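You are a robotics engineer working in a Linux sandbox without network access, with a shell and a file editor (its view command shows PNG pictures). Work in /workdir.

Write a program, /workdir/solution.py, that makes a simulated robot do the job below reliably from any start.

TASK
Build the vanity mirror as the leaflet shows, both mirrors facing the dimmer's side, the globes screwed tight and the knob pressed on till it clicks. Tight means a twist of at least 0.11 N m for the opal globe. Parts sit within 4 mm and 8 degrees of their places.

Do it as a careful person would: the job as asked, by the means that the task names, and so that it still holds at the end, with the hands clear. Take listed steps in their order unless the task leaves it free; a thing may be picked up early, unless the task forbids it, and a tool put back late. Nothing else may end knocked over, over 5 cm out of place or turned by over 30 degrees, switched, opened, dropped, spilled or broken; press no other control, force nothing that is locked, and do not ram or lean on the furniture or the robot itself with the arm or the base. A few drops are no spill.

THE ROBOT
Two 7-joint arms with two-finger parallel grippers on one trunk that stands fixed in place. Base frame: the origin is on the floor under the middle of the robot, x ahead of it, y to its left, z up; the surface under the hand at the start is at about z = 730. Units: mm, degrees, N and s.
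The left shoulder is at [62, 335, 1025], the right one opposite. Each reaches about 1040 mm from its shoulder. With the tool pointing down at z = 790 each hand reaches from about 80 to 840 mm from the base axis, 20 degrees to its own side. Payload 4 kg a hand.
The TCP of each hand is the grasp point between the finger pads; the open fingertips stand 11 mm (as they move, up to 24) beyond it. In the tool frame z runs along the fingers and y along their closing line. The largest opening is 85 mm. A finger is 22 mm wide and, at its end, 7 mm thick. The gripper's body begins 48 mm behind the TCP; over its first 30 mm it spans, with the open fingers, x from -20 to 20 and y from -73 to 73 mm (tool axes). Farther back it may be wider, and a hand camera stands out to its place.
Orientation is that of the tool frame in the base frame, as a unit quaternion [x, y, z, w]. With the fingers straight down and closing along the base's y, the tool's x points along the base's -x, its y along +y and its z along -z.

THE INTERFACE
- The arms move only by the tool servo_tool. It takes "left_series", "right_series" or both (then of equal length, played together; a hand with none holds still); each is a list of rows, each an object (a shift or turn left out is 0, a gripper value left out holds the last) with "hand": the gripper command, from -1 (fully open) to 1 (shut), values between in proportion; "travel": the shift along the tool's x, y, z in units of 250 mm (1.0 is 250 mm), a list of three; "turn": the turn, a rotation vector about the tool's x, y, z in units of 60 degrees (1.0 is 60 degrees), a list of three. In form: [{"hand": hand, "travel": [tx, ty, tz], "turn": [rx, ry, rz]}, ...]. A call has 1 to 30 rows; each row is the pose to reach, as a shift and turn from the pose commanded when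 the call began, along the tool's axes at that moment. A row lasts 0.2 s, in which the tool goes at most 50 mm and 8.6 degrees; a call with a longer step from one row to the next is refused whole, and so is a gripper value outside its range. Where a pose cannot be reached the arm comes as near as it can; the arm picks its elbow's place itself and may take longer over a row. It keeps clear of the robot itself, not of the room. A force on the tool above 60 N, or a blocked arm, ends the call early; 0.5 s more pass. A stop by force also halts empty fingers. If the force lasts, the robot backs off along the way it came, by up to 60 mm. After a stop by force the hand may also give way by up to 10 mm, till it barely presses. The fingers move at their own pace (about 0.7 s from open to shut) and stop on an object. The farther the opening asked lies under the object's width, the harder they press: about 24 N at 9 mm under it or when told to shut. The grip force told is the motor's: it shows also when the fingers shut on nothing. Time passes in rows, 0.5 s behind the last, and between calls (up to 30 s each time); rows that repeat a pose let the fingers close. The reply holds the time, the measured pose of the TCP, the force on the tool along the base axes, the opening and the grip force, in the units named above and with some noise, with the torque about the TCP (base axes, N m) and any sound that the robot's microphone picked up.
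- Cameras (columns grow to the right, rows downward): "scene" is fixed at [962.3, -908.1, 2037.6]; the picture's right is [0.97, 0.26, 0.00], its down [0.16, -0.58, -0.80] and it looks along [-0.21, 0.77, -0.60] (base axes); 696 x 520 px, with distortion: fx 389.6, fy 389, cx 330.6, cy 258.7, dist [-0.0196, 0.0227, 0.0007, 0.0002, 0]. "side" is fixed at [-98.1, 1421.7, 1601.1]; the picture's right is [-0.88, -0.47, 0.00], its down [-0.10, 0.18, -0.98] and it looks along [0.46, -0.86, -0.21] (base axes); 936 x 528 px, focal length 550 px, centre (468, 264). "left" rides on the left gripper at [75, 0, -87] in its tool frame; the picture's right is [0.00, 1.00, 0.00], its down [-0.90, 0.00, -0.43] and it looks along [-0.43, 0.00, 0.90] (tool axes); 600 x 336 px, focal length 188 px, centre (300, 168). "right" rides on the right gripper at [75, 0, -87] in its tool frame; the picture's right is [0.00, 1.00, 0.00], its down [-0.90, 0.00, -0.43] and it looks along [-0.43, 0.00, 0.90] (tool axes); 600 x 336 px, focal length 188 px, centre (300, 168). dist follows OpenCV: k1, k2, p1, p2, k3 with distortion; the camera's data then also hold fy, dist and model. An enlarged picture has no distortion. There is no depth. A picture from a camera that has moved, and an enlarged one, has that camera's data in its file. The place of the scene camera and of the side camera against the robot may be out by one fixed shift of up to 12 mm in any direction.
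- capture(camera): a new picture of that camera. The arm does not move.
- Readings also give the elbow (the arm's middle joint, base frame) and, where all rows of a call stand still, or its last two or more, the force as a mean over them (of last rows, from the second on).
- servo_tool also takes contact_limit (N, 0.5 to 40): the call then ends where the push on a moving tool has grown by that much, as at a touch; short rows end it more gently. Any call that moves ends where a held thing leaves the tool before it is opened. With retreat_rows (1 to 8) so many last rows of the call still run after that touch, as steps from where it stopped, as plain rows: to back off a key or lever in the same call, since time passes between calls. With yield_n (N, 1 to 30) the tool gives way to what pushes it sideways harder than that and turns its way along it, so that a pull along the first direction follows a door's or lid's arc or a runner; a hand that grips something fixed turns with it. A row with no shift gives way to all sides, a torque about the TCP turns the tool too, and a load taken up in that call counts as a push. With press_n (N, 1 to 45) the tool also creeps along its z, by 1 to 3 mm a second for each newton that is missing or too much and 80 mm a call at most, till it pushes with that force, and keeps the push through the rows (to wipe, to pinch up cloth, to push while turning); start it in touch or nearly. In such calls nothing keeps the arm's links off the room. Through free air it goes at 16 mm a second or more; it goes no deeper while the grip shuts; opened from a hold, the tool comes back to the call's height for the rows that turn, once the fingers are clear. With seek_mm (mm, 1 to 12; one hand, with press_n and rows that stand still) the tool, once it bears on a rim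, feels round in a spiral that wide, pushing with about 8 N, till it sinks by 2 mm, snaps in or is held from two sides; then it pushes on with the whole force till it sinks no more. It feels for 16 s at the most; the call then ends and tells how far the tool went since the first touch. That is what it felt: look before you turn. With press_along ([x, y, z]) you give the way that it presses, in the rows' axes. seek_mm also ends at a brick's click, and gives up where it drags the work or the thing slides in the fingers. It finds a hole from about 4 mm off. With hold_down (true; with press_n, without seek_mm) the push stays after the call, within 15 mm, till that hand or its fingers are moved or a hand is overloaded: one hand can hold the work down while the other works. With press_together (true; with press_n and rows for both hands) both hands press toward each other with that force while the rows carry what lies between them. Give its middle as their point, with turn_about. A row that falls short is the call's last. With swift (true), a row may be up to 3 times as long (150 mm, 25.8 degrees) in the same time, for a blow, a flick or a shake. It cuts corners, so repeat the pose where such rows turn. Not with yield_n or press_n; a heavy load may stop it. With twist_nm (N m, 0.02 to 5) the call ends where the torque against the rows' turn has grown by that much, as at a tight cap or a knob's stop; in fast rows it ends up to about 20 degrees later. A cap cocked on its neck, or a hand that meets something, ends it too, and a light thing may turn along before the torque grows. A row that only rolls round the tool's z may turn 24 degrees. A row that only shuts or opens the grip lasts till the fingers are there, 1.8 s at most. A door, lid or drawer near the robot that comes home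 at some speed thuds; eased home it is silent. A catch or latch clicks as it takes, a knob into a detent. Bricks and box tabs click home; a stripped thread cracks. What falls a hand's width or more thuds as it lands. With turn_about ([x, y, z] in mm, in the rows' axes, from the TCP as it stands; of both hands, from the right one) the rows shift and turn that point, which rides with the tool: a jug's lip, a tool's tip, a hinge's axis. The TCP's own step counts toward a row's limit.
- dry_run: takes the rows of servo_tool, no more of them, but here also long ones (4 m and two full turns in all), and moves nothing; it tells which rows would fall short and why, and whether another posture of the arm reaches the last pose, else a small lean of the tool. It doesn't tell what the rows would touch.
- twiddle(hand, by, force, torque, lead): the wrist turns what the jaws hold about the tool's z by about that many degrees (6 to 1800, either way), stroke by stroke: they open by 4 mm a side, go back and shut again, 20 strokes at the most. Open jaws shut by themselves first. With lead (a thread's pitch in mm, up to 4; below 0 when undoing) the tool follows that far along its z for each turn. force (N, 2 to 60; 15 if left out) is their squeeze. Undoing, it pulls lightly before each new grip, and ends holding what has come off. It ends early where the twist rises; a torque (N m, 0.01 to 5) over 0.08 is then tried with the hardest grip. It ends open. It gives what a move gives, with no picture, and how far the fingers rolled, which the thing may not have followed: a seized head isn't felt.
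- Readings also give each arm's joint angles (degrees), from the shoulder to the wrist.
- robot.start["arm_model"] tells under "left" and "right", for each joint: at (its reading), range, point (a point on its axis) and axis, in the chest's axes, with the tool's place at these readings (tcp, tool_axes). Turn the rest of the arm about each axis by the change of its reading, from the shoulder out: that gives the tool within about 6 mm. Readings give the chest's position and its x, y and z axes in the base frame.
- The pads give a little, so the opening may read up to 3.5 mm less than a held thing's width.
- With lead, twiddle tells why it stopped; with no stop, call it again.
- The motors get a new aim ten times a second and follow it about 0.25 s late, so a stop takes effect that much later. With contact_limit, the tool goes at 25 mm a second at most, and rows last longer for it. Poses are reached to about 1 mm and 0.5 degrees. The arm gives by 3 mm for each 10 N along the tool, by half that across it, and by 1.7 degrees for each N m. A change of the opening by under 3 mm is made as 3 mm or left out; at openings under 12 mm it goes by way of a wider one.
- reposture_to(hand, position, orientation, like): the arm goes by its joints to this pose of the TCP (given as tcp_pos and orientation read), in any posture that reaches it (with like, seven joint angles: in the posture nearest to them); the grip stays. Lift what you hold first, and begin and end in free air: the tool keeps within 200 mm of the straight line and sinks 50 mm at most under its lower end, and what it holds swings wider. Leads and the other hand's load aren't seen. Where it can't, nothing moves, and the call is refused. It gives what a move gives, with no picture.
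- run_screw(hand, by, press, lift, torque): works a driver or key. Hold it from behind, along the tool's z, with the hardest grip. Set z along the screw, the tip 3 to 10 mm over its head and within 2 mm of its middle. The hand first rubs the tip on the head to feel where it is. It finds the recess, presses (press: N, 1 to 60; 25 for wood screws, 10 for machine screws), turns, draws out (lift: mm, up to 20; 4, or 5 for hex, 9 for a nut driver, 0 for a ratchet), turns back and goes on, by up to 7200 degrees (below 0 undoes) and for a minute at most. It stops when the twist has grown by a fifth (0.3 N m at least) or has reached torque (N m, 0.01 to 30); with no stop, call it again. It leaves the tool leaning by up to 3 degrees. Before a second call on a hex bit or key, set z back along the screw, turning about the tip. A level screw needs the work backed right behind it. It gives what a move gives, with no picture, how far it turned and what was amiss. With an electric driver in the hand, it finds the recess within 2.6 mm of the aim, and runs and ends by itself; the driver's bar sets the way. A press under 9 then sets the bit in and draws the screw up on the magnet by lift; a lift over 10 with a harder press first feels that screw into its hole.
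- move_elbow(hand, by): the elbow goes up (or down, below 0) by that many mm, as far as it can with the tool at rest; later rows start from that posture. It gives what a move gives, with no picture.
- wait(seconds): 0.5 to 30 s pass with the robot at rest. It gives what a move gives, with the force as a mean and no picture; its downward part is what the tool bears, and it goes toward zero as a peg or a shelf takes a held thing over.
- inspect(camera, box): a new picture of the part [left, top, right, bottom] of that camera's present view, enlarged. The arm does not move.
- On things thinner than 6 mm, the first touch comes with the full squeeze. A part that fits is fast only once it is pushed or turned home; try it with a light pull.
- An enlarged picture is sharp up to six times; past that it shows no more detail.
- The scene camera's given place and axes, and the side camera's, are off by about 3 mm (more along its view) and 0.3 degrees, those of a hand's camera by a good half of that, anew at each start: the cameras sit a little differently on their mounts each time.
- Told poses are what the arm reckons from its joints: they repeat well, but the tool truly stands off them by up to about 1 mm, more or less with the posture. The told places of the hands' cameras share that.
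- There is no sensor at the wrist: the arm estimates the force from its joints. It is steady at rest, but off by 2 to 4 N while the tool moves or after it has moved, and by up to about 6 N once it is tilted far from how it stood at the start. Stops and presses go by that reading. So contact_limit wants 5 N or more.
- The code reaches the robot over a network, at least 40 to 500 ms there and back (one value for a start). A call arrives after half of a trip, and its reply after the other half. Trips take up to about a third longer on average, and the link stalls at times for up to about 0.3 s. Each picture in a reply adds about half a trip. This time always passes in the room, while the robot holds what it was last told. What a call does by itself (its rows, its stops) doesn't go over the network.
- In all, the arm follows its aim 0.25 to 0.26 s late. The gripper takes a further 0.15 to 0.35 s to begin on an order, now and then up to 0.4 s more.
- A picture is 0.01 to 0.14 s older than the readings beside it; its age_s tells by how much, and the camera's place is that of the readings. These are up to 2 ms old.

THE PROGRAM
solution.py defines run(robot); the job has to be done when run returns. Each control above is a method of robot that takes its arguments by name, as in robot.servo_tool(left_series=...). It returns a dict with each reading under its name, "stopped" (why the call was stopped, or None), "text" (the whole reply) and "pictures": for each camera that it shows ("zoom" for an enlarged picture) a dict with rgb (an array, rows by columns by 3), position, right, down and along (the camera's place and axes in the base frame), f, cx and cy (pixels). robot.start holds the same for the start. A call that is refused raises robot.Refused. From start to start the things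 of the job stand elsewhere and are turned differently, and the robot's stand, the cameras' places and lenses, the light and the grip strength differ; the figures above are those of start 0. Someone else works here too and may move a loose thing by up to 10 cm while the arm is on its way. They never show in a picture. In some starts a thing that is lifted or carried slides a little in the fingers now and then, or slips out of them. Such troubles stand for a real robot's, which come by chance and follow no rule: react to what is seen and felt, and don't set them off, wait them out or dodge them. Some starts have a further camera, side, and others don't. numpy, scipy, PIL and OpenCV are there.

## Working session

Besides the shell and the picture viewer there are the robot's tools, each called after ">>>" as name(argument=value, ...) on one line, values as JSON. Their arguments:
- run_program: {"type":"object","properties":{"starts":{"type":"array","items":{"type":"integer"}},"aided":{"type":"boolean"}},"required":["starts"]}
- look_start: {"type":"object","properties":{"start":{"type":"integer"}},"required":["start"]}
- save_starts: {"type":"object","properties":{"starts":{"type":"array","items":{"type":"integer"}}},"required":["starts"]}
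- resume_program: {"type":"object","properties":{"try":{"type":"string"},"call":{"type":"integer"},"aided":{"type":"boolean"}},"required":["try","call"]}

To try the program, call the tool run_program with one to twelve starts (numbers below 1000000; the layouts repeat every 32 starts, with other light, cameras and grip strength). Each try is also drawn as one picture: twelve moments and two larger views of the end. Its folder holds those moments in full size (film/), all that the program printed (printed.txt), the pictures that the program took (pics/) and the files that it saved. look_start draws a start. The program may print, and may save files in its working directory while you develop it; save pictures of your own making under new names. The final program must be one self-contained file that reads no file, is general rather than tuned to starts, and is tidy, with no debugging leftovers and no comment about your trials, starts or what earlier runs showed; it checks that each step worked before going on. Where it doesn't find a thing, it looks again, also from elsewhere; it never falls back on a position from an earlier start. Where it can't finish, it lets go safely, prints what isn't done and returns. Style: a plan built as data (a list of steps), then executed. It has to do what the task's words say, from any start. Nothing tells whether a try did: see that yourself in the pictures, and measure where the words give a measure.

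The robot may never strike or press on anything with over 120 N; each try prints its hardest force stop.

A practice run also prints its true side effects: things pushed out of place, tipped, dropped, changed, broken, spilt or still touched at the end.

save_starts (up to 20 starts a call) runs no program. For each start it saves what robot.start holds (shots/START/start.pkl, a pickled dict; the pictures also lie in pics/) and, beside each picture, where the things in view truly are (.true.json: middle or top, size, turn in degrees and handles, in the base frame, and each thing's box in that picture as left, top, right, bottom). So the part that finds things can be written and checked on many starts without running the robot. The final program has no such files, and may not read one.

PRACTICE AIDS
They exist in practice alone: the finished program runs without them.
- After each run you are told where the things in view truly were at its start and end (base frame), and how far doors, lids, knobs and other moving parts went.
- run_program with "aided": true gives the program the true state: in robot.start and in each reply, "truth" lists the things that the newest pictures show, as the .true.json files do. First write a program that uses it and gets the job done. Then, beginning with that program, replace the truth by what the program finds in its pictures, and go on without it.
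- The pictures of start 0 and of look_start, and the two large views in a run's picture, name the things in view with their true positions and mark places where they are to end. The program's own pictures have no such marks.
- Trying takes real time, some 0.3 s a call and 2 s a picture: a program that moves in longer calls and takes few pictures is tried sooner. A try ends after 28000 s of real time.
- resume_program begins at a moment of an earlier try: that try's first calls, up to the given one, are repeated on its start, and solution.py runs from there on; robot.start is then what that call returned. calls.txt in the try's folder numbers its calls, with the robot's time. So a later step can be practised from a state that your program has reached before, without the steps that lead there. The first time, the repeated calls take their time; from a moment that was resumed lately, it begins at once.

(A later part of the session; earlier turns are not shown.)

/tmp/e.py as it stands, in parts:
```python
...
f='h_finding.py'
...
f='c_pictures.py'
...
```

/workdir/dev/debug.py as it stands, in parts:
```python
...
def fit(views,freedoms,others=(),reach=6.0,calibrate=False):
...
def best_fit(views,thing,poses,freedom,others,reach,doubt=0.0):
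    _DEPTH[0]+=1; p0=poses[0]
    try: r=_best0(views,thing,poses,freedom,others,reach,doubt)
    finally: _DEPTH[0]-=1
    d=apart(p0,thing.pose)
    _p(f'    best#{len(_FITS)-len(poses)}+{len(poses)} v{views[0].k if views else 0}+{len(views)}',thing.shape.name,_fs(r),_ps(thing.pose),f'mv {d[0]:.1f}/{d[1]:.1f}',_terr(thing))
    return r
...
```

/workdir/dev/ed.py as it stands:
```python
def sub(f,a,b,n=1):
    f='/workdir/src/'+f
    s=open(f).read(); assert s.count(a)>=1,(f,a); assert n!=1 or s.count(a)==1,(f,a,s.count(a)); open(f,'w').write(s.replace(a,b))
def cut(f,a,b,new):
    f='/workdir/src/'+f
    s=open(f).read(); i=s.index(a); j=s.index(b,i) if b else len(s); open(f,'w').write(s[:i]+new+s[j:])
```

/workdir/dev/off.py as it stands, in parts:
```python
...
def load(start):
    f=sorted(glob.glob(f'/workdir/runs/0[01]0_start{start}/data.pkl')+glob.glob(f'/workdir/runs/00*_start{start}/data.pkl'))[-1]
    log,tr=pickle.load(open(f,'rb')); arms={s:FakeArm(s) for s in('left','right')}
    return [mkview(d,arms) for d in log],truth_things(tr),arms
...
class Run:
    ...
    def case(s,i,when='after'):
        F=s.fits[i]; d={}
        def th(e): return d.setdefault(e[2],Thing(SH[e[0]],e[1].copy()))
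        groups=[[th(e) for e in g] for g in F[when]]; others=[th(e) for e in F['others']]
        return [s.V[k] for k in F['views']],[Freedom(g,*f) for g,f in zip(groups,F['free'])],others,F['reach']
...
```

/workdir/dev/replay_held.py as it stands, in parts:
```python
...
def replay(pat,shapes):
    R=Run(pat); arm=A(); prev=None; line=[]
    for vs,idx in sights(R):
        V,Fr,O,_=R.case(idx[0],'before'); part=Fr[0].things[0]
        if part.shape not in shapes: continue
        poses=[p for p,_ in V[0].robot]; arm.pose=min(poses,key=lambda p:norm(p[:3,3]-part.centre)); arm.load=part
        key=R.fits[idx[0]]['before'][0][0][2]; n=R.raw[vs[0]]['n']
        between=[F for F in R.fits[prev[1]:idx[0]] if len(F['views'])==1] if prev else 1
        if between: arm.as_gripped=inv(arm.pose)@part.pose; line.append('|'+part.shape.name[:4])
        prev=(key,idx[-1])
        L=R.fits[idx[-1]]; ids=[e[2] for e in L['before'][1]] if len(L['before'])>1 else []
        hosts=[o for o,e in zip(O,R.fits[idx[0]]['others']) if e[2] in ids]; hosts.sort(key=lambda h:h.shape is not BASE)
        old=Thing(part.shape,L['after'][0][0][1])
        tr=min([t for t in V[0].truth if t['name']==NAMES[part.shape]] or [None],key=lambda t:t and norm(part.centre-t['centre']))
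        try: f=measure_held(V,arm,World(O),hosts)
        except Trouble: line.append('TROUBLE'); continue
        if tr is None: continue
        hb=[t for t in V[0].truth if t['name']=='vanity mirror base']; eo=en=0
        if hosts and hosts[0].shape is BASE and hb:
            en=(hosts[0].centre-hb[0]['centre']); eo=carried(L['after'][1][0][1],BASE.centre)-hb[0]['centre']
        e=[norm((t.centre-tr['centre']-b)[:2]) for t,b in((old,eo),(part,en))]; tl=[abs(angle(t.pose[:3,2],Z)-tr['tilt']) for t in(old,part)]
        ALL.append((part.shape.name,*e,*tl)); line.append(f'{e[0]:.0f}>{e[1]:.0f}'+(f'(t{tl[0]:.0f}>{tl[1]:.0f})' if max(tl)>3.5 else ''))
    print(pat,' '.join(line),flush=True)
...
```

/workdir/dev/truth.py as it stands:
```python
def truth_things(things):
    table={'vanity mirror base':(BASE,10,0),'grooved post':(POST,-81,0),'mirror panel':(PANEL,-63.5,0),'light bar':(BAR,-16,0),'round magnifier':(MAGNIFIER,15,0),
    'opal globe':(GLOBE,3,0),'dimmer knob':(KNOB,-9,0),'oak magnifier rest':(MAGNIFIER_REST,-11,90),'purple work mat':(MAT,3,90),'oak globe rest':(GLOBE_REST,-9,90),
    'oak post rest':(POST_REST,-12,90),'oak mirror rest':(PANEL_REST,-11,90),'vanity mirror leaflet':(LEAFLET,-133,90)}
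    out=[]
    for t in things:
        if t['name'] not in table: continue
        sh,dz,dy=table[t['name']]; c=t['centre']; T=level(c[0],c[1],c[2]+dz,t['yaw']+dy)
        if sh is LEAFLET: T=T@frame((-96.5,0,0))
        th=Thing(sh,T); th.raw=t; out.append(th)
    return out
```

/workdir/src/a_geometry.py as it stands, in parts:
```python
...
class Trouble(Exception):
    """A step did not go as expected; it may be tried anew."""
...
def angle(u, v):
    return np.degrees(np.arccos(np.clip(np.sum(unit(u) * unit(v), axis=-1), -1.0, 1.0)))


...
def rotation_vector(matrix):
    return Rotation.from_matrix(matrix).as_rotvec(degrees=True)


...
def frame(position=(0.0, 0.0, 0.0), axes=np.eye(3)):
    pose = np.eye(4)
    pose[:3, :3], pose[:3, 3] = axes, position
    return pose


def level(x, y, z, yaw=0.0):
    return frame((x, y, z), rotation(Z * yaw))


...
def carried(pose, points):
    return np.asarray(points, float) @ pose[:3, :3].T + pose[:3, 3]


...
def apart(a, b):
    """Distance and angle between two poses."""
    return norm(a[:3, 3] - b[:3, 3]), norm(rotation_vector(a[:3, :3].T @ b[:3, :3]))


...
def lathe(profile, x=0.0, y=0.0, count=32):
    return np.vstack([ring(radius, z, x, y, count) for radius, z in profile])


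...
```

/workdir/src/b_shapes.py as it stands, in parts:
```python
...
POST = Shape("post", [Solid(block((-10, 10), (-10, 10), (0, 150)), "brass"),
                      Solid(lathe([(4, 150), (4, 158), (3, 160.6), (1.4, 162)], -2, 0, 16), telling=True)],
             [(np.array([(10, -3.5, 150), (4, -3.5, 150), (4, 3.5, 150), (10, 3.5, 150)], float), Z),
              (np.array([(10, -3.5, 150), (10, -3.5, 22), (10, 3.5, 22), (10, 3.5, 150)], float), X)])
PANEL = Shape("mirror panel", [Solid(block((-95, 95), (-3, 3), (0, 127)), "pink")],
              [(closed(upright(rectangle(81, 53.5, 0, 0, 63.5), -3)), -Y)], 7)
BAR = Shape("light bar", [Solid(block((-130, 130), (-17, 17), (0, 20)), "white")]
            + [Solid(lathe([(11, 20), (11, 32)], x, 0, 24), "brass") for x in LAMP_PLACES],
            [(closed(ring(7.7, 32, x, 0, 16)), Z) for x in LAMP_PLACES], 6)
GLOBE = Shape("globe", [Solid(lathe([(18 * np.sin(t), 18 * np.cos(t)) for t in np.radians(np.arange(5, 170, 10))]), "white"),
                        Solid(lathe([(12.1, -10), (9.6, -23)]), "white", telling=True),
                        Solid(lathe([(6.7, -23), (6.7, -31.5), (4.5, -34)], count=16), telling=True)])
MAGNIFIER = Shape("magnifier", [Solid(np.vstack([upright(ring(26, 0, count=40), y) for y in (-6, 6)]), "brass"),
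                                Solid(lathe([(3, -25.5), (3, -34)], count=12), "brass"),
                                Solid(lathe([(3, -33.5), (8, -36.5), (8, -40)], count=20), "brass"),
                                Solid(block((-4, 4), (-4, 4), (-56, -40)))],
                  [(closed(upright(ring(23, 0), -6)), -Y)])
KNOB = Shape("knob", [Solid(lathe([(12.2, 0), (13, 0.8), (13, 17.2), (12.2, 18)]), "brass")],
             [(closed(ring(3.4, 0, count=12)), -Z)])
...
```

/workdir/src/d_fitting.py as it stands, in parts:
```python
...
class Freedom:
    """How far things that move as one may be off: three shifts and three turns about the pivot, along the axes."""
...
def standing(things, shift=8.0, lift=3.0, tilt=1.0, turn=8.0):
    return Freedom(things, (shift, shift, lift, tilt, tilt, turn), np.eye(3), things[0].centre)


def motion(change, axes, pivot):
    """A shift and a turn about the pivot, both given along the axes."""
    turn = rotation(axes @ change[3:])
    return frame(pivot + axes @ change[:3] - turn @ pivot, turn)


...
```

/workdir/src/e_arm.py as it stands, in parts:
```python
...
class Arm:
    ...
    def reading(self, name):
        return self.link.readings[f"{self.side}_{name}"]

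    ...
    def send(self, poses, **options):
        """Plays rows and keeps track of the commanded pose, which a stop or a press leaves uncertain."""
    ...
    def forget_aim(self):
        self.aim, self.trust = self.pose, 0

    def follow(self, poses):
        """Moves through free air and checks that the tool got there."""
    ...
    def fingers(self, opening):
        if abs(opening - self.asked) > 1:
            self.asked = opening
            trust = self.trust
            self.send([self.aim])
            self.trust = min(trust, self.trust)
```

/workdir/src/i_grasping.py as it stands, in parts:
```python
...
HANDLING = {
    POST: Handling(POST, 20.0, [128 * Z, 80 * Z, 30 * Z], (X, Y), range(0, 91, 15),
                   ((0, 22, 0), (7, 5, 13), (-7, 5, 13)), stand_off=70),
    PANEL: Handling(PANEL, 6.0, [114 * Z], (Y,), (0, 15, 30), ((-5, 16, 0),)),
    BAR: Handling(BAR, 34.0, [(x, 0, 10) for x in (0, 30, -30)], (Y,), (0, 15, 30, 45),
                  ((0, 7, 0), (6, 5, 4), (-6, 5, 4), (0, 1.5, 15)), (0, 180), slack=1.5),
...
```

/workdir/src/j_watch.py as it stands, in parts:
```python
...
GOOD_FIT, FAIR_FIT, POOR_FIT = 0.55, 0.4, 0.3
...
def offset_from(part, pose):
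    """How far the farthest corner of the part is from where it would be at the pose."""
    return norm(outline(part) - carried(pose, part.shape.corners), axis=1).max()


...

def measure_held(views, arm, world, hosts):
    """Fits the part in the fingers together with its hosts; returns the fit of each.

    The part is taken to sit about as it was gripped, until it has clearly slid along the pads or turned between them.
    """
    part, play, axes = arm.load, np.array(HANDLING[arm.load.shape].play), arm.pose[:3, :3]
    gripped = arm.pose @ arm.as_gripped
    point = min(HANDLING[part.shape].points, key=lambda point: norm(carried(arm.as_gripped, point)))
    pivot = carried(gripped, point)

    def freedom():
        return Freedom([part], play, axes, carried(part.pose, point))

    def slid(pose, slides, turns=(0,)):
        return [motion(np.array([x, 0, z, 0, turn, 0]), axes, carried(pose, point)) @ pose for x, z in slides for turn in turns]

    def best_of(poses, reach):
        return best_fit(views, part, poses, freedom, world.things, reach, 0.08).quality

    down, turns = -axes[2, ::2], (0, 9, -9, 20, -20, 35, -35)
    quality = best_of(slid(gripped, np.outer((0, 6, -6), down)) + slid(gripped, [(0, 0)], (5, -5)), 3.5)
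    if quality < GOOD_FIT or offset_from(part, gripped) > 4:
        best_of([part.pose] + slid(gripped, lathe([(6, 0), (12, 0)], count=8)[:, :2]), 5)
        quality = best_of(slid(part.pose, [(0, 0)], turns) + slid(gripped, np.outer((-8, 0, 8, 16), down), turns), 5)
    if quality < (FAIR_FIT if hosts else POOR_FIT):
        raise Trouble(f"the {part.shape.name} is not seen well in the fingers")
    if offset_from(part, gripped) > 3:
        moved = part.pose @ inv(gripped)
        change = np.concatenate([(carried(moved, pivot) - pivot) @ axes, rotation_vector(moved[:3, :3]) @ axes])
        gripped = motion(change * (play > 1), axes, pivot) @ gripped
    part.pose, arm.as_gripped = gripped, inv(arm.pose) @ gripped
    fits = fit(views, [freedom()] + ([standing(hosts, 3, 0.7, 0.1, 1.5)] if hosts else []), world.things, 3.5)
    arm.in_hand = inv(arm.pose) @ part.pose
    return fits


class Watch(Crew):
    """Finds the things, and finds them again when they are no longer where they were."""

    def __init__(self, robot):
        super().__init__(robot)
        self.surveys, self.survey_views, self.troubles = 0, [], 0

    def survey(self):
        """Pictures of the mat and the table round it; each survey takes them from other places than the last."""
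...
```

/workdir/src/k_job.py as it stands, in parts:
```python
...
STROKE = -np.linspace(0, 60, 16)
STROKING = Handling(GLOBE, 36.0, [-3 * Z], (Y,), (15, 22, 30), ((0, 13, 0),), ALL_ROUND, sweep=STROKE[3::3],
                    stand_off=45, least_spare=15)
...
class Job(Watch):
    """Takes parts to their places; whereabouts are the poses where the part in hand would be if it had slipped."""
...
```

View /workdir/pics/m1.png

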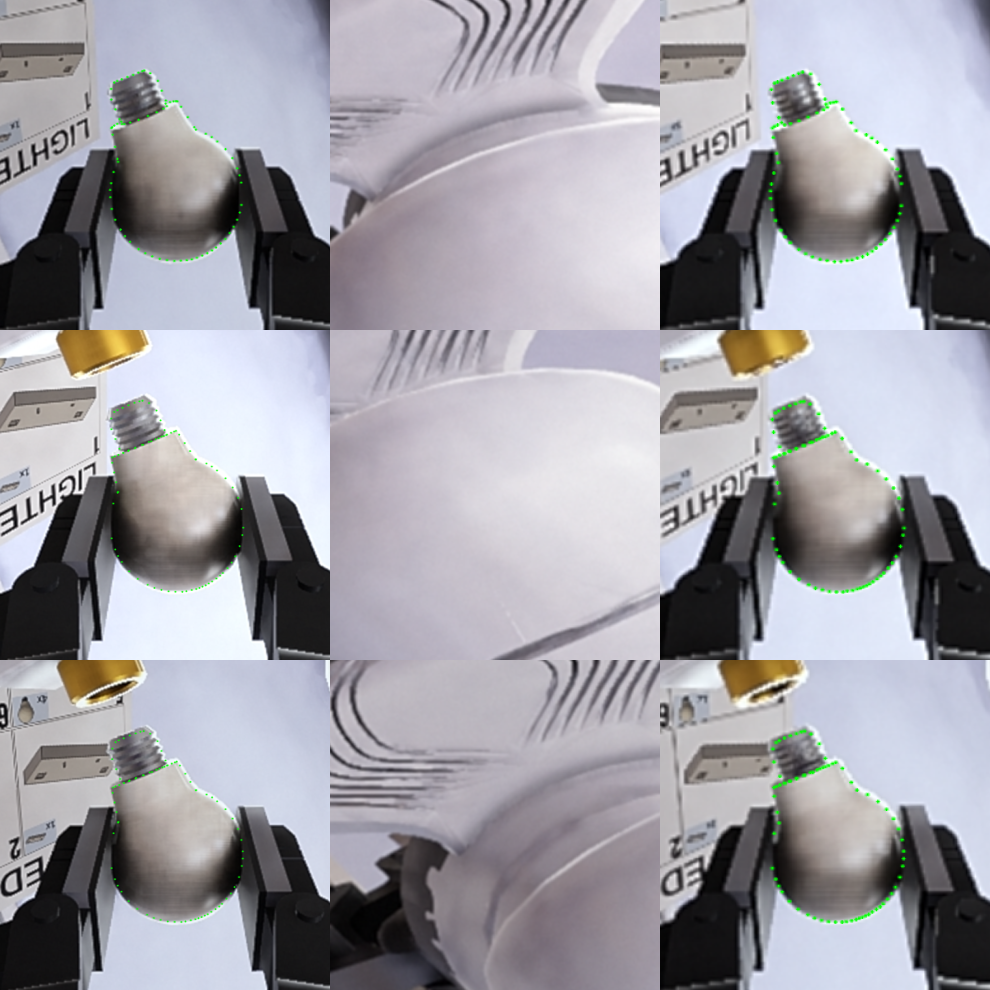

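```bash
cd /workdir; cat src/g_crew.py; sed -n '/^def viewpoints/,$p' src/f_planning.py; grep -n "def \|^class " src/e_arm.py src/f_planning.py src/c_pictures.py | cut -c1-150
```

```text
# ---------------------------------------------------------------- getting about and looking

class Crew:
    """The two arms; one works while the other waits at its own side and watches."""

    def __init__(self, robot):
        self.link, self.world = Link(robot), World()
        self.arms = [Arm(self.link, side) for side in ("left", "right")]

    def other(self, arm):
        return self.arms[arm is self.arms[0]]

    def parking_pose(self, arm):
        spot = np.array([330.0, arm.outward * 600.0, 1100.0])
        azimuth = heading((self.world.base.centre if self.world.base else WORK_AREA.mean(axis=0))[:2] - spot[:2])
        poses = [frame(spot, tool_axes(np.cross(bearing(azimuth), Z) * 20, azimuth + turn)) for turn in (80, -80)]
        return min(poses, key=lambda pose: abs(arm.posture(pose)[2] - arm.posture(arm.aim)[2]) + 1000 * (arm.comfort(pose) < 2))

    def park(self, arm):
        pose = self.parking_pose(arm)
        arm.unwind(pose)
        if np.any(np.array(apart(arm.aim, pose)) > (20, 8)):
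            arm.travel(route(self.world, arm, pose))

    def go(self, arm, pose):
        self.park(self.other(arm))
        arm.unwind(self.parking_pose(arm))
        arm.travel(route(self.world, arm, pose))

    def picture(self, arm, points):
        return View(arm.camera.enlarged(arm.pose, points), arm.camera,
                    [(each.pose, each.boxes(each is arm)) for each in self.arms])

    def both_pictures(self, points):
        return [self.picture(arm, points) for arm in self.arms]

    def look(self, points, distance, elevations, azimuths=range(0, 360, 30), subject=None):
        """Takes a free hand to a place from which its camera sees the points, and takes a picture."""
        arms = [arm for arm in self.arms if arm.load is None]
        choices = itertools.chain(viewpoints(self.world, arms, points, distance, elevations, azimuths, subject),
                                  viewpoints(self.world, arms, points, 1.3 * distance, (60, 45, 35), azimuths, subject),
                                  viewpoints(self.world, arms, points, 1.3 * distance, (60, 45, 35), subject=subject))
        for arm, pose in itertools.islice(choices, 5):
            try:
                self.go(arm, pose)
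            except Trouble:
                continue
            arm.fingers(Arm.FULL_OPENING)
            return self.picture(arm, points)
        raise Trouble("no camera could be brought to the spot")
def viewpoints(world, arms, points, distance, elevations, azimuths=range(0, 360, 30), subject=None):
    """Free and reachable tool poses from which a hand's camera sees the points, the best first."""
    middle = points.mean(axis=0)
    others = [thing for thing in world.things if thing is not subject]
    found = []
    for (rank, elevation), azimuth in itertools.product(enumerate(elevations), azimuths):
        ray = rotation(np.cross(Z, bearing(azimuth)) * elevation) @ bearing(azimuth)
        axes = tool_axes(np.cross(bearing(azimuth), Z) * (80 - elevation), azimuth)
        eye = middle - distance * ray
        pose = frame(eye - axes @ Camera.ON_TOOL[:3, 3], axes)
        able = [arm for arm in arms if arm.comfort(pose) > 2]
        if not able:
            continue
        hidden = np.zeros(len(points), bool)
        for thing in others:
            if norm(np.cross(thing.centre - middle, ray)) < thing.shape.radius + norm(points - middle, axis=1).max():
                for solid in thing.shape.solids:
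                    hidden |= solid.hides(local(thing.pose, eye), local(thing.pose, points), 2.0)
        for arm in able:
            effort = norm(pose[:3, 3] - arm.aim[:3, 3]) / 20 + abs(arm.posture(pose)[2] - arm.posture(arm.aim)[2]) / 15
            found.append((15 * rank + 300 * hidden.mean() + effort + max(0, 12 - arm.comfort(pose)), arm, pose))
    room = Room(world, [arm.load for arm in arms])
    for _, arm, pose in sorted(found, key=lambda entry: entry[0]):
        if room.round_arm(arm, pose, Arm.FULL_OPENING if arm.load is None else arm.opening) > 20:
            yield arm, pose

src/e_arm.py:4:class Link:
src/e_arm.py:7:    def __init__(self, robot):
src/e_arm.py:10:    def call(self, control, **arguments):
src/e_arm.py:22:def tool_axes(lean, yaw):
src/e_arm.py:27:class Arm:
src/e_arm.py:31:    def __init__(self, link, side):
src/e_arm.py:47:    def reading(self, name):
src/e_arm.py:51:    def pose(self):
src/e_arm.py:55:    def opening(self):
src/e_arm.py:59:    def roll(self):
src/e_arm.py:62:    def holds(self):
src/e_arm.py:65:    def boxes(self, fingers_only):
src/e_arm.py:74:    def posture(self, poses):
src/e_arm.py:87:    def comfort(self, poses, any_roll=False):
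src/e_arm.py:97:    def reach_gap(self, poses):
src/e_arm.py:103:    def state(self, pose, near_roll=0.0):
src/e_arm.py:107:    def poses(self, states):
src/e_arm.py:116:    def strides(self, poses):
src/e_arm.py:122:    def path(self, states):
src/e_arm.py:131:    def rows(self, poses):
src/e_arm.py:137:    def send(self, poses, **options):
src/e_arm.py:150:    def forget_aim(self):
src/e_arm.py:153:    def follow(self, poses):
src/e_arm.py:165:    def raise_elbow(self):
src/e_arm.py:171:    def rise(self, height):
src/e_arm.py:175:    def unwind(self, pose):
src/e_arm.py:186:    def travel(self, poses):
src/e_arm.py:193:    def line(self, goal, step=STEP_MM):
src/e_arm.py:199:    def move(self, goal, step=STEP_MM):
src/e_arm.py:202:    def feel(self, goal, limit=6.0, step=2.5):
src/e_arm.py:208:    def press_down(self, force, rows=8, **options):
src/e_arm.py:211:    def twiddle(self, by, **options):
src/e_arm.py:217:    def fingers(self, opening):
src/f_planning.py:9:class World:
src/f_planning.py:14:    def without(self, *things):
src/f_planning.py:17:    def all(self, shape):
src/f_planning.py:20:    def missing(self, shape):
src/f_planning.py:23:    def has_under(self, shape, point):
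src/f_planning.py:26:    def floor(self, points):
src/f_planning.py:32:    def assembly(self):
src/f_planning.py:35:    def set_base(self, pose):
src/f_planning.py:41:    def takes_up(self, thing):
src/f_planning.py:50:class Room:
src/f_planning.py:55:    def __init__(self, world, without=()):
src/f_planning.py:62:    def near(self, pose, box):
src/f_planning.py:69:    def over_floor(self, pose, corners):
src/f_planning.py:73:    def round_hand(self, pose, opening):
src/f_planning.py:79:    def under_hand(self, pose, opening):
src/f_planning.py:85:    def round_part(self, pose, shape):
src/f_planning.py:88:    def round_forearm(self, arm, pose):
src/f_planning.py:94:    def round_arm(self, arm, pose, opening):
src/f_planning.py:102:def ways(world, arm, goal, count):
src/f_planning.py:110:    def clear_of(state, pose):
src/f_planning.py:135:def route(world, arm, goal):
src/f_planning.py:162:def viewpoints(world, arms, points, distance, elevations, azimuths=range(0, 360, 30), subject=None):
src/c_pictures.py:4:def between(values, a, b, c=np.inf, d=np.inf):
src/c_pictures.py:10:def tones_of(rgb):
src/c_pictures.py:24:def camera_pose(picture):
src/c_pictures.py:30:class Camera:
src/c_pictures.py:36:    def __init__(self, link, name):
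src/c_pictures.py:40:    def enlarged(self, tool, points, border=12.0):
src/c_pictures.py:52:class View:
src/c_pictures.py:55:    def __init__(self, picture, source, robot):
src/c_pictures.py:60:    def camera(self):
src/c_pictures.py:64:    def smooth(self):
src/c_pictures.py:68:    def lab(self):
src/c_pictures.py:72:    def tones(self):
src/c_pictures.py:76:    def screens(self):
src/c_pictures.py:80:    def project(self, points, camera=None):
src/c_pictures.py:85:    def holds(self, pixels, border=3):
src/c_pictures.py:88:    def shows(self, thing):
src/c_pictures.py:93:    def cover(self, placed_solids, grow=0.0):
src/c_pictures.py:105:def sampled(image, pixels):
```

```bash
cd /workdir; export PYTHONPATH=$PYTHONPATH:/workdir/dev; cat > dev/held_stats.py <<'E'
"""first sights of each carry: merit and true error of the as-gripped pose against the best other hypothesis"""
from off import *
NAMES={POST:'grooved post',PANEL:'mirror panel',BAR:'light bar',MAGNIFIER:'round magnifier',GLOBE:'opal globe',KNOB:'dimmer knob'}
def sights(R):
    out=[]
    for i,F in enumerate(R.fits):
        if F['free'][0][0][1]==.5 and F['free'][0][0][4]==3:
            if out and out[-1][0]==F['views']: out[-1][1].append(i)
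            else: out.append((F['views'],[i]))
    return out
def go(pat):
    R=Run(pat); prev=None; k=0
    for vs,idx in sights(R):
        V,Fr,O,_=R.case(idx[0],'before'); part=Fr[0].things[0]
        pose=min([p for p,_ in V[0].robot],key=lambda p:norm(p[:3,3]-part.centre))
        new=[F for F in R.fits[prev:idx[0]] if len(F['views'])==1] if prev else 1
        prev=idx[-1]
        if new: ag=inv(pose)@part.pose; k=0
        k+=1
        if k>2 or part.shape in (POST,BAR) and k>1: continue
        tr=min([t for t in V[0].truth if t['name']==NAMES[part.shape]] or [None],key=lambda t:t and norm(part.centre-t['centre']))
        if tr is None: continue
        play=np.array(HANDLING[part.shape].play); axes=pose[:3,:3]; gripped=pose@ag
        point=min(HANDLING[part.shape].points,key=lambda p:norm(carried(ag,p)))
        fr=lambda: Freedom([part],play,axes,carried(part.pose,point))
        def varied(pose,slides=[(0,0)],turns=[0*Z]): return [motion(np.array([x,0,z,*t]),axes,carried(pose,point))@pose for x,z in slides for t in turns]
        ways=np.eye(3)[play[3:]>1]; down=-axes[2,::2]
        def res(f): return (f.merit,f.quality,norm(part.centre-tr['centre']),abs(angle(part.pose[:3,2],Z)-tr['tilt']),offset_from(part,gripped))
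        a=res(best_fit(V,part,[gripped],fr,O,3.5))
        b=res(best_fit(V,part,varied(gripped,np.outer((6,-6),down))+varied(gripped,turns=[*ways*8,*ways*-8]),fr,O,3.5))
        best_fit(V,part,[part.pose]+varied(gripped,lathe([(6,0),(12,0)],count=8)[:,:2]),fr,O,5)
        c=res(best_fit(V,part,varied(part.pose,turns=np.outer((0,9,-9,20,-20),Y)),fr,O,5))
        print(pat,part.shape.name[:4],k,idx[0],*['| m%.2f q%.2f e%.1f t%.0f o%.1f'%x for x in (a,b,c)],flush=True)
for p in sys.argv[1:]: go(p)
E
(OMP_NUM_THREADS=1 python dev/held_stats.py 030_start69 030_start68 030_start65 030_start70 029_start68 029_start69 026_start36 > /tmp/a.txt 2>&1 &); (OMP_NUM_THREADS=1 python dev/held_stats.py 030_start78 030_start36 030_start66 030_start71 $(ls runs | grep 029_start | grep -v "68\|69" | head -3) > /tmp/b.txt 2>&1 &) ; sleep 560; wc -l /tmp/a.txt /tmp/b.txt
```

```text
  133 /tmp/a.txt
  125 /tmp/b.txt
  258 total
```

```bash
sleep 100; pgrep -f held_stats | wc -l; cd /workdir; python - <<'E'
import re,numpy as np
rows=[]
for l in list(open('/tmp/a.txt'))+list(open('/tmp/b.txt')):
    p=l.split('|')
    if len(p)!=4: print(l[:150]); continue
    v=[[float(x[1:]) for x in q.split()] for q in p[1:]]
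    rows.append((p[0],np.array(v),l.strip()))
print(len(rows))
for h,v,l in sorted(rows,key=lambda r:-(r[1][1:,0].max()-r[1][0,0])):
    g=v[1:,0].max()-v[0,0]
    if g>.045 or v[0,2]>3 or v[0,3]>4: print('%.2f'%g,l)
E
```

```text
0
258
0.93 029_start67 magn 2 911 | m0.28 q0.15 e18.6 t5 o1.7 | m0.33 q0.19 e12.4 t2 o9.0 | m1.21 q0.74 e2.7 t1 o20.7
0.80 029_start67 magn 1 875 | m0.23 q0.15 e15.5 t6 o3.9 | m0.58 q0.35 e11.1 t5 o10.1 | m1.03 q0.58 e2.0 t0 o18.3
0.58 029_start68 glob 2 2084 | m0.50 q0.31 e7.7 t3 o5.2 | m0.58 q0.39 e4.2 t3 o7.3 | m1.08 q0.67 e2.5 t0 o13.7
0.52 029_start68 glob 1 2049 | m0.47 q0.26 e9.4 t2 o3.1 | m0.50 q0.28 e8.9 t2 o6.5 | m0.99 q0.59 e3.7 t4 o19.1
0.48 029_start68 magn 2 2508 | m0.66 q0.37 e8.8 t7 o7.8 | m1.14 q0.70 e1.5 t1 o9.7 | m1.14 q0.70 e1.7 t1 o9.8
0.47 029_start68 magn 1 2473 | m0.64 q0.37 e8.7 t3 o7.9 | m1.08 q0.64 e1.9 t1 o9.5 | m1.11 q0.67 e1.9 t1 o9.9
0.46 030_start68 glob 1 1193 | m0.52 q0.27 e5.0 t2 o4.0 | m0.76 q0.47 e4.8 t0 o8.8 | m0.98 q0.59 e2.8 t5 o14.9
0.45 030_start68 glob 2 1251 | m0.55 q0.30 e3.2 t3 o5.2 | m0.75 q0.46 e4.8 t5 o7.4 | m1.00 q0.62 e3.6 t5 o14.6
0.43 029_start67 glob 1 748 | m0.66 q0.48 e1.2 t8 o3.8 | m1.07 q0.64 e0.7 t0 o10.8 | m1.09 q0.66 e1.0 t0 o11.5
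0.37 030_start78 mirr 1 446 | m0.77 q0.52 e7.0 t0 o1.6 | m1.14 q0.89 e0.5 t0 o8.6 | m1.14 q0.89 e0.6 t0 o9.2
0.35 030_start70 mirr 2 426 | m0.99 q0.64 e12.6 t0 o3.3 | m1.02 q0.67 e9.1 t0 o6.1 | m1.34 q0.87 e1.6 t0 o13.6
0.35 030_start78 mirr 2 504 | m0.78 q0.53 e7.1 t0 o1.7 | m1.13 q0.88 e0.8 t0 o8.6 | m1.11 q0.86 e0.9 t0 o9.1
0.34 030_start70 mirr 1 420 | m1.01 q0.67 e11.9 t0 o3.4 | m1.03 q0.69 e8.4 t0 o6.3 | m1.35 q0.89 e0.8 t0 o13.7
0.33 029_start68 glob 1 2328 | m0.69 q0.40 e1.3 t1 o2.2 | m0.70 q0.40 e1.4 t0 o4.3 | m1.02 q0.60 e3.1 t1 o6.6
0.30 030_start68 glob 2 1366 | m0.77 q0.46 e2.2 t0 o4.3 | m1.05 q0.65 e2.0 t2 o4.9 | m1.07 q0.66 e2.9 t1 o4.8
0.29 029_start68 mirr 1 1417 | m0.82 q0.57 e7.6 t1 o2.9 | m1.08 q0.83 e1.1 t0 o7.8 | m1.11 q0.86 e5.1 t0 o11.5
0.29 029_start68 glob 2 2363 | m0.71 q0.42 e1.0 t2 o2.7 | m0.80 q0.46 e1.1 t2 o4.8 | m1.00 q0.58 e2.8 t0 o4.2
0.28 029_start68 glob 1 1894 | m0.75 q0.42 e1.3 t2 o3.4 | m0.91 q0.53 e1.0 t1 o3.2 | m1.03 q0.58 e3.7 t1 o4.3
0.28 030_start68 post 1 688 | m0.88 q0.49 e1.4 t2 o2.0 | m1.14 q0.71 e4.5 t0 o7.0 | m1.16 q0.72 e3.2 t0 o5.7
0.25 030_start68 glob 2 1136 | m0.83 q0.54 e1.9 t8 o5.6 | m1.06 q0.64 e0.9 t0 o7.1 | m1.08 q0.65 e1.4 t0 o5.9
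0.24 030_start68 glob 1 1078 | m0.85 q0.55 e1.4 t3 o5.8 | m1.01 q0.61 e1.2 t0 o5.4 | m1.09 q0.66 e2.2 t0 o6.2
0.21 030_start68 ligh 1 955 | m0.86 q0.52 e0.8 t0 o2.3 | m1.07 q0.67 e1.5 t0 o2.7 | m1.05 q0.65 e1.0 t0 o2.6
0.17 030_start68 glob 1 1308 | m0.85 q0.51 e1.2 t0 o3.8 | m0.98 q0.59 e0.8 t0 o4.2 | m1.02 q0.61 e2.1 t0 o5.1
0.17 030_start78 magn 2 824 | m1.07 q0.58 e2.0 t7 o3.2 | m1.24 q0.76 e1.0 t0 o7.8 | m1.24 q0.76 e1.2 t0 o8.1
0.15 030_start78 magn 1 818 | m1.14 q0.65 e2.9 t5 o2.9 | m1.29 q0.80 e1.3 t0 o8.1 | m1.29 q0.80 e1.1 t0 o8.1
0.13 029_start69 post 1 452 | m0.88 q0.44 e1.7 t1 o2.6 | m0.94 q0.49 e1.9 t0 o1.9 | m1.01 q0.55 e1.4 t1 o2.2
0.11 029_start68 mirr 2 1452 | m1.03 q0.78 e4.1 t0 o4.1 | m1.11 q0.86 e0.4 t0 o6.9 | m1.14 q0.89 e5.4 t0 o10.5
0.10 030_start69 glob 2 807 | m0.88 q0.50 e3.1 t3 o3.6 | m0.94 q0.54 e3.8 t5 o7.7 | m0.98 q0.58 e5.8 t7 o10.0
0.10 029_start67 glob 2 691 | m0.89 q0.55 e1.0 t3 o5.2 | m0.95 q0.57 e1.1 t2 o7.2 | m0.99 q0.60 e2.4 t2 o7.5
0.09 029_start69 glob 2 933 | m0.94 q0.54 e2.9 t0 o4.4 | m0.99 q0.57 e3.7 t3 o8.2 | m1.03 q0.61 e5.7 t4 o9.9
0.07 030_start70 post 1 332 | m0.89 q0.64 e0.9 t1 o0.9 | m0.87 q0.61 e3.4 t1 o4.5 | m0.96 q0.67 e1.0 t0 o1.9
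0.06 030_start36 glob 1 482 | m1.04 q0.61 e0.8 t1 o3.4 | m1.08 q0.63 e1.4 t3 o6.5 | m1.10 q0.65 e2.3 t3 o7.6
0.06 030_start69 glob 1 1238 | m0.78 q0.49 e2.1 t0 o2.7 | m0.84 q0.51 e2.0 t1 o3.7 | m0.78 q0.50 e2.8 t4 o5.8
0.05 030_start65 knob 2 1037 | m1.02 q0.77 e0.6 t0 o1.4 | m1.03 q0.78 e0.6 t1 o3.8 | m1.07 q0.82 e1.1 t0 o4.4
0.05 029_start68 glob 1 1986 | m1.03 q0.62 e0.7 t0 o2.9 | m1.05 q0.62 e0.8 t0 o5.1 | m1.08 q0.64 e1.8 t0 o5.9
0.05 026_start36 glob 2 556 | m0.97 q0.58 e1.4 t1 o2.9 | m0.98 q0.59 e1.4 t1 o6.0 | m1.02 q0.62 e2.4 t1 o7.6
0.05 030_start78 glob 1 720 | m1.00 q0.56 e0.4 t1 o2.0 | m1.01 q0.58 e0.6 t2 o4.2 | m1.05 q0.61 e2.6 t2 o5.0
0.02 029_start67 mirr 1 468 | m1.08 q0.83 e3.5 t0 o4.1 | m1.10 q0.85 e0.6 t0 o6.8 | m1.10 q0.85 e1.2 t0 o6.3
```

```bash
cd /workdir; export PYTHONPATH=$PYTHONPATH:/workdir/dev; python - <<'E'
from ed import *
cut('j_watch.py','def measure_held','class Watch','''def measure_held(views, arm, world, hosts):
    """Fits the part in the fingers together with its hosts; returns the fit of each.

    The part is taken to sit about as it was gripped, unless it has clearly slid along the pads or turned between them.
    """
    part, play, axes = arm.load, np.array(HANDLING[arm.load.shape].play), arm.pose[:3, :3]
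    gripped = arm.pose @ arm.as_gripped
    point = min(HANDLING[part.shape].points, key=lambda point: norm(carried(arm.as_gripped, point)))
    pivot, ways, tips = carried(gripped, point), np.eye(3)[play[3:] > 1], np.outer((0, 20, -20, 35, -35), Y)

    def freedom():
        return Freedom([part], play, axes, carried(part.pose, point))

    def varied(pose, slides=((0, 0),), turns=(0 * Y,)):
        return [motion(np.array([x, 0, z, *turn]), axes, carried(pose, point)) @ pose for x, z in slides for turn in turns]

    def best_of(poses, reach=5.0):
        return best_fit(views, part, poses, freedom, world.things, reach)

    still, pose = best_of([gripped], 3.5), part.pose
    best_of([gripped] + varied(gripped, lathe([(6, 0), (12, 0)], count=8)[:, :2]))
    moved = best_of(varied(part.pose, turns=[*tips, *9 * ways, *-9 * ways]))
    if moved.quality < GOOD_FIT:
        moved = best_of([part.pose] + varied(gripped, np.outer((8, 0, -8, -16), axes[2, ::2]), [*tips, 9 * Y, -9 * Y]))
    has_moved = moved.merit > still.merit + 0.12
    pose, quality = (part.pose, moved.quality) if has_moved else (pose, still.quality)
    if quality < (FAIR_FIT if hosts else POOR_FIT):
        raise Trouble(f"the {part.shape.name} is not seen well in the fingers")
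    change = np.concatenate([carried(pose, point) - pivot, rotation_vector((pose @ inv(gripped))[:3, :3])]).reshape(2, 3) @ axes
    if has_moved or norm(change[0]) > 3.5:
        gripped = motion(change.ravel() * (play > 1), axes, pivot) @ gripped
    part.pose, arm.as_gripped = gripped, inv(arm.pose) @ gripped
    fits = fit(views, [freedom()] + ([standing(hosts, 3, 0.7, 0.1, 1.5)] if hosts else []), world.things, 3.5)
    arm.in_hand = inv(arm.pose) @ part.pose
    return fits


''')
sub('j_watch.py','''    change = np.concatenate([carried(pose, point) - pivot, rotation_vector((pose @ inv(gripped))[:3, :3])]).reshape(2, 3) @ axes
''','''    change = np.array([carried(pose, point) - pivot, rotation_vector((pose @ inv(gripped))[:3, :3])]) @ axes
''')
E
sed -n '/^def measure_held/,/^class Watch/p' src/j_watch.py | tail -22 | head -5; cat dev/ed.py | head -20
python - <<'E'
import re
s=open('/workdir/dev/replay_held.py').read()
s=s.replace("if part.shape not in shapes: continue\n","if part.shape not in shapes: continue\n        if len(line)>LIM: break\n").replace("ALL=[]","ALL=[]; import os; LIM=int(os.environ.get('LIM',99))")
open('/workdir/dev/replay_held.py','w').write(s)
E
(time LIM=22 timeout 500 python dev/replay_held.py globe 030_start69 030_start68) > /tmp/a.txt 2>&1 &
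(time (LIM=8 timeout 100 python dev/replay_held.py magnifier 030_start78 029_start67; LIM=12 timeout 300 python dev/replay_held.py "mirror panel" 030_start70 030_start78 029_start67)) > /tmp/b.txt 2>&1; wait; cat /tmp/a.txt /tmp/b.txt
```

```text
    def best_of(poses, reach=5.0):
        return best_fit(views, part, poses, freedom, world.things, reach)

    still, pose = best_of([gripped], 3.5), part.pose
    best_of([gripped] + varied(gripped, lathe([(6, 0), (12, 0)], count=8)[:, :2]))
def sub(f,a,b,n=1):
    f='/workdir/src/'+f
    s=open(f).read(); assert s.count(a)>=1,(f,a); assert n!=1 or s.count(a)==1,(f,a,s.count(a)); open(f,'w').write(s.replace(a,b))
def cut(f,a,b,new):
    f='/workdir/src/'+f
    s=open(f).read(); i=s.index(a); j=s.index(b,i) if b else len(s); open(f,'w').write(s[:i]+new+s[j:])
030_start69 |glob 1>1 1>1 1>1 |glob 1>1 1>1 1>1 |glob 2>2 2>1 2>1 |glob 2>2 6>3(t6>2) 6>1(t6>2) 6>2(t6>1) 6>2(t6>0) 6>1(t6>1) 6>2(t4>0) 6>2(t5>1) 5>1(t5>2) 6>2(t6>0)
030_start68 |glob 2>2 1>1 2>2 |glob 1>1 1>1 1>1 |glob 1>2(t0>4) 1>2 1>1(t1>5) |glob 1>1 2>2 3>3
globe 31 rms old,new pos / tilt [3.37 1.65 3.01 1.52]

real	1m6.014s
user	1m5.026s
sys	0m0.547s
030_start78 |magn 3>1(t5>0) 2>1(t7>0) 2>1(t9>0) 2>1(t9>0) 2>1(t9>1) 2>1(t8>0) 2>1(t9>0) 2>1(t9>0)
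029_start67 |magn 1>1 2>2 2>2 1>1 1>1 |magn 1>1 1>1
magnifier 15 rms old,new pos / tilt [1.82 1.12 6.06 0.34]
030_start70 |mirr 1>0 1>0 0>0 0>0 1>1 0>0 1>1 0>0 0>0 0>0 1>0 1>1
030_start78 |mirr 1>1 0>0 1>1 1>1
029_start67 |mirr 1>1 0>0 1>1 1>1
mirror panel 20 rms old,new pos / tilt [0.61 0.62 0.21 0.21]

real	1m6.745s
user	1m5.594s
sys	0m0.642s
```

```bash
cd /workdir; grep -n "^[0-9]* lower\|^[0-9]* put_down\|  plan" runs/030_start70/debug.txt | awk '{print $2,$3,$4}' | cut -c1-14 | sed 's/(call.*//' | uniq -c | tr '\n' ';' | tr -s ' '; echo; n=$(grep -n "build_in.*panel" runs/030_start70/debug.txt | head -1 | cut -d: -f1); sed -n "$n,+110p" runs/030_start70/debug.txt | grep -v " base s\|sight (\|close_views\|examine\|best#" | cut -c1-150 | sed -n 5,34p
```

```text
 1 plan post [498; 1 plan post [500; 1 plan post [498; 1 put_down ; 1 lower ; 1 plan post [500; 1 put_down ; 1 lower ; 1 plan mirror pa; 1 put_down ; 9 lower ; 1 plan light bar; 1 put_down ; 1 lower ; 1 plan globe [; 1 plan globe [66; 3 plan globe [; 1 put_down ; 1 lower ; 1 plan globe [66; 3 plan globe [; 1 put_down ; 1 lower ; 1 plan globe [66; 2 plan globe [; 1 put_down ; 1 lower ; 1 plan globe [66; 1 put_down ; 1 lower ; 1 plan magnifier; 1 put_down ; 1 lower ; 1 plan knob [461; 1 put_down ; 1 lower ;
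269     fit#418 v68+1 mirror panel s364 e0.96 m0.50 q0.91 652.5,419.5,740.8 y-89.2 t0.1 mv 0.7/0.1 T -0.6,0.5,0.3 y-89 t0
273     fit#419 v69+1 mirror panel s200 e0.96 m0.50 q0.93 652.6,419.1,740.8 y-89.1 t0.1 mv 0.4/0.1 T -0.5,0.0,0.3 y-89 t0
276 put_down (call 167) left 
287     fit#425 v70+3 mirror panel s1481 e0.74 m0.68 q0.65 617.4,214.1,926.3 y24.5 t0.3 mv 1.5/0.2 T 0.3,-0.3,10.8 y24 t0
290     fit#431 v73+3 mirror panel s1670 e0.70 m0.70 q0.61 617.0,214.1,903.1 y24.5 t0.3 mv 1.2/0.3 T -0.0,0.8,10.6 y24 t0
290 lower (call 179) left  
294     fit#437 v76+3 mirror panel s1720 e0.69 m0.69 q0.59 616.9,214.0,891.0 y24.5 t0.2 mv 1.3/0.3 T -0.2,-0.1,11.5 y24 t0
306   call 186 servo_tool {'contact_limit': 6.0} stop: stopped in row 19 (left hand): the force on the tool changed by as much as  heard: None pos [61
306     fit#443 v79+3 mirror panel s1308 e0.75 m0.70 q0.63 617.5,213.4,776.7 y24.5 t0.2 mv 1.4/0.4 T 0.7,0.3,11.2 y24 t0
313     fit#449 v82+3 mirror panel s1649 e0.69 m0.69 q0.60 617.5,212.8,906.1 y24.0 t0.2 mv 2.0/0.3 T -0.4,-0.4,11.6 y24 t0
316     fit#455 v85+3 mirror panel s1676 e0.71 m0.68 q0.62 616.6,213.8,902.3 y24.0 t0.1 mv 1.4/0.3 T 0.6,0.7,10.8 y24 t0
316 lower (call 199) left  
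319     fit#461 v88+3 mirror panel s1703 e0.69 m0.68 q0.59 616.6,213.6,889.6 y24.1 t0.2 mv 2.2/0.3 T -0.4,0.4,11.1 y24 t0
332   call 206 servo_tool {'contact_limit': 6.0} stop: stopped in row 19 (left hand): the force on the tool changed by as much as  heard: None pos [61
332     fit#467 v91+3 mirror panel s1336 e0.72 m0.70 q0.59 617.2,213.0,776.7 y24.1 t0.2 mv 1.6/0.4 T 0.4,0.0,11.2 y24 t0
338     fit#473 v94+3 mirror panel s1648 e0.70 m0.68 q0.61 617.4,212.7,906.7 y24.0 t0.2 mv 1.9/0.3 T 0.5,0.5,11.2 y24 t0
341     fit#479 v97+3 mirror panel s1674 e0.71 m0.66 q0.62 616.4,212.5,902.8 y24.0 t0.3 mv 1.7/0.3 T 0.5,-0.2,11.3 y24 t0
341 lower (call 219) left  
345     fit#485 v100+3 mirror panel s1702 e0.70 m0.68 q0.60 616.7,213.5,891.2 y24.0 t0.3 mv 1.3/0.3 T 0.7,-0.2,10.7 y24 t0
357   call 226 servo_tool {'contact_limit': 6.0} stop: stopped in row 20 (left hand): the force on the tool changed by as much as  heard: None pos [61
357     fit#491 v103+3 mirror panel s1278 e0.73 m0.71 q0.61 617.0,214.0,776.9 y24.2 t0.2 mv 1.5/0.4 T 1.2,-0.1,11.4 y24 t0
364     fit#497 v106+3 mirror panel s1611 e0.71 m0.68 q0.62 616.4,214.2,907.0 y24.1 t0.3 mv 1.1/0.4 T 0.7,0.2,10.5 y24 t0
367     fit#503 v109+3 mirror panel s1659 e0.72 m0.66 q0.63 616.8,213.3,902.1 y24.1 t0.2 mv 1.6/0.3 T 0.6,0.1,10.6 y24 t0
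367 lower (call 239) left  
370     fit#509 v112+3 mirror panel s1723 e0.71 m0.68 q0.61 617.0,212.4,891.3 y24.1 t0.2 mv 1.4/0.3 T -0.2,0.2,10.8 y24 t0
382   call 246 servo_tool {'contact_limit': 6.0} stop: stopped in row 20 (left hand): the force on the tool changed by as much as  heard: None pos [61
382     fit#515 v115+3 mirror panel s1327 e0.74 m0.70 q0.61 618.1,213.1,776.6 y24.1 t0.1 mv 1.6/0.5 T 1.2,0.0,11.1 y24 t0
389     fit#521 v118+3 mirror panel s1648 e0.71 m0.68 q0.61 618.1,212.9,906.7 y24.1 t0.2 mv 2.2/0.4 T 0.0,-0.2,11.2 y24 t0
392     fit#527 v121+3 mirror panel s1680 e0.71 m0.68 q0.62 617.1,213.9,902.3 y24.1 t0.2 mv 2.0/0.4 T 0.0,0.7,10.8 y24 t0
392 lower (call 259) left  
```

```bash
cd /workdir; sed -n 654,666p runs/030_start69/calls.txt | cut -c1-170; cat dev/build.sh; sed -n '/    def send/,/    def raise_elbow/p;/    def fingers/,$p' src/e_arm.py
```

```text
654 1048.8 s inspect
655 1052.2 s servo_tool
656 1054.8 s servo_tool
657 1055.0 s inspect
658 1055.1 s inspect
659 1056.3 s servo_tool
660 1059.1 s servo_tool
661 1061.2 s servo_tool
662 1064.8 s servo_tool
663 1066.0 s servo_tool
664 1070.0 s servo_tool
665 1071.4 s servo_tool
666 1076.3 s servo_tool
#!/bin/bash
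# build.sh [final]
cd /workdir
if [ "$1" = final ]; then cat src/*.py > solution.py; else cat src/*.py dev/debug.py "$@" > solution.py; fi
python -m pyflakes solution.py 2>/dev/null | head; python -c "import ast;ast.parse(open('solution.py').read())"; wc -l solution.py
    def send(self, poses, **options):
        """Plays rows and keeps track of the commanded pose, which a stop or a press leaves uncertain."""
        reply = self.link.call("servo_tool", **self.rows(poses), **options)
        self.aim = poses[-1]
        distance, turn = apart(self.aim, self.pose)
        if reply["stopped"] or "press_n" in options or distance > 3 or turn > 2:
            self.forget_aim()
        elif self.trust < 3 and not options:
            self.trust += 1
            error = inv(self.aim) @ self.pose
            self.aim = self.aim @ frame(error[:3, 3] / self.trust, rotation(rotation_vector(error[:3, :3]) / self.trust))
        return reply

    def forget_aim(self):
        self.aim, self.trust = self.pose, 0

    def follow(self, poses):
        """Moves through free air and checks that the tool got there."""
        for first in range(0, len(poses), self.ROWS):
            rows = list(poses[first:first + self.ROWS])
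            if norm(rows[0][:3, 3] - self.aim[:3, 3]) > 48 or apart(rows[0], self.aim)[1] > 8.4:
                rows = self.line(rows[0]) + rows[1:]
            unsure = self.trust == 0
            reply = self.send(rows[:30])
            distance, turn = apart(rows[-1], self.pose)
            if reply["stopped"] or distance > (30 if unsure else 12) or turn > 8:
                raise Trouble(f"the {self.side} hand did not get through: {reply['stopped'] or 'it fell short'}")

    def raise_elbow(self):
    def fingers(self, opening):
        if abs(opening - self.asked) > 1:
            self.asked = opening
            trust = self.trust
            self.send([self.aim])
            self.trust = min(trust, self.trust)
```

```bash
cd /workdir; cat > dev/x_stroke.py <<'E'
def _run0(robot):
    job=Job(robot); _J[0]=job; arm=job.arms[0]; arm.forget_aim(); arm.asked=arm.opening; tool=arm.pose
    gp=frame((727.5,165.8,955.0))
    stroke=[gp@level(0,0,0,yaw)@inv(gp)@tool for yaw in STROKE]
    for k in range(34):
        arm.fingers(STROKING.width-12); t0=arm.reading('wrist_torque')[2]
        r=arm.send(stroke[1:],twist_nm=0.3); t1=arm.reading('wrist_torque')[2]; F=arm.reading('contact_force')
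        arm.fingers(STROKING.opening-4); t2=arm.reading('wrist_torque')[2]
        reached=np.argmin([apart(p,arm.pose)[1] for p in stroke])
        tr=robot.capture(camera='left')['truth']; tr=tr if isinstance(tr,list) else tr['things']
        g=min([t for t in tr if t['name']=='opal globe'],key=lambda t:norm(np.array(t['centre'])-(727,165,945)))
        print(k,'stop' if r['stopped'] else '    ',reached*4,f'T {t0:.2f} {t1:.2f} {t2:.2f} drop {t1-t2:.2f} F',np.round(F),g['centre'][2],g['yaw'])
        arm.follow(stroke[reached::-1]+stroke[:1])
E
dev/build.sh dev/x_stroke.py
```

```text
2197 solution.py
```

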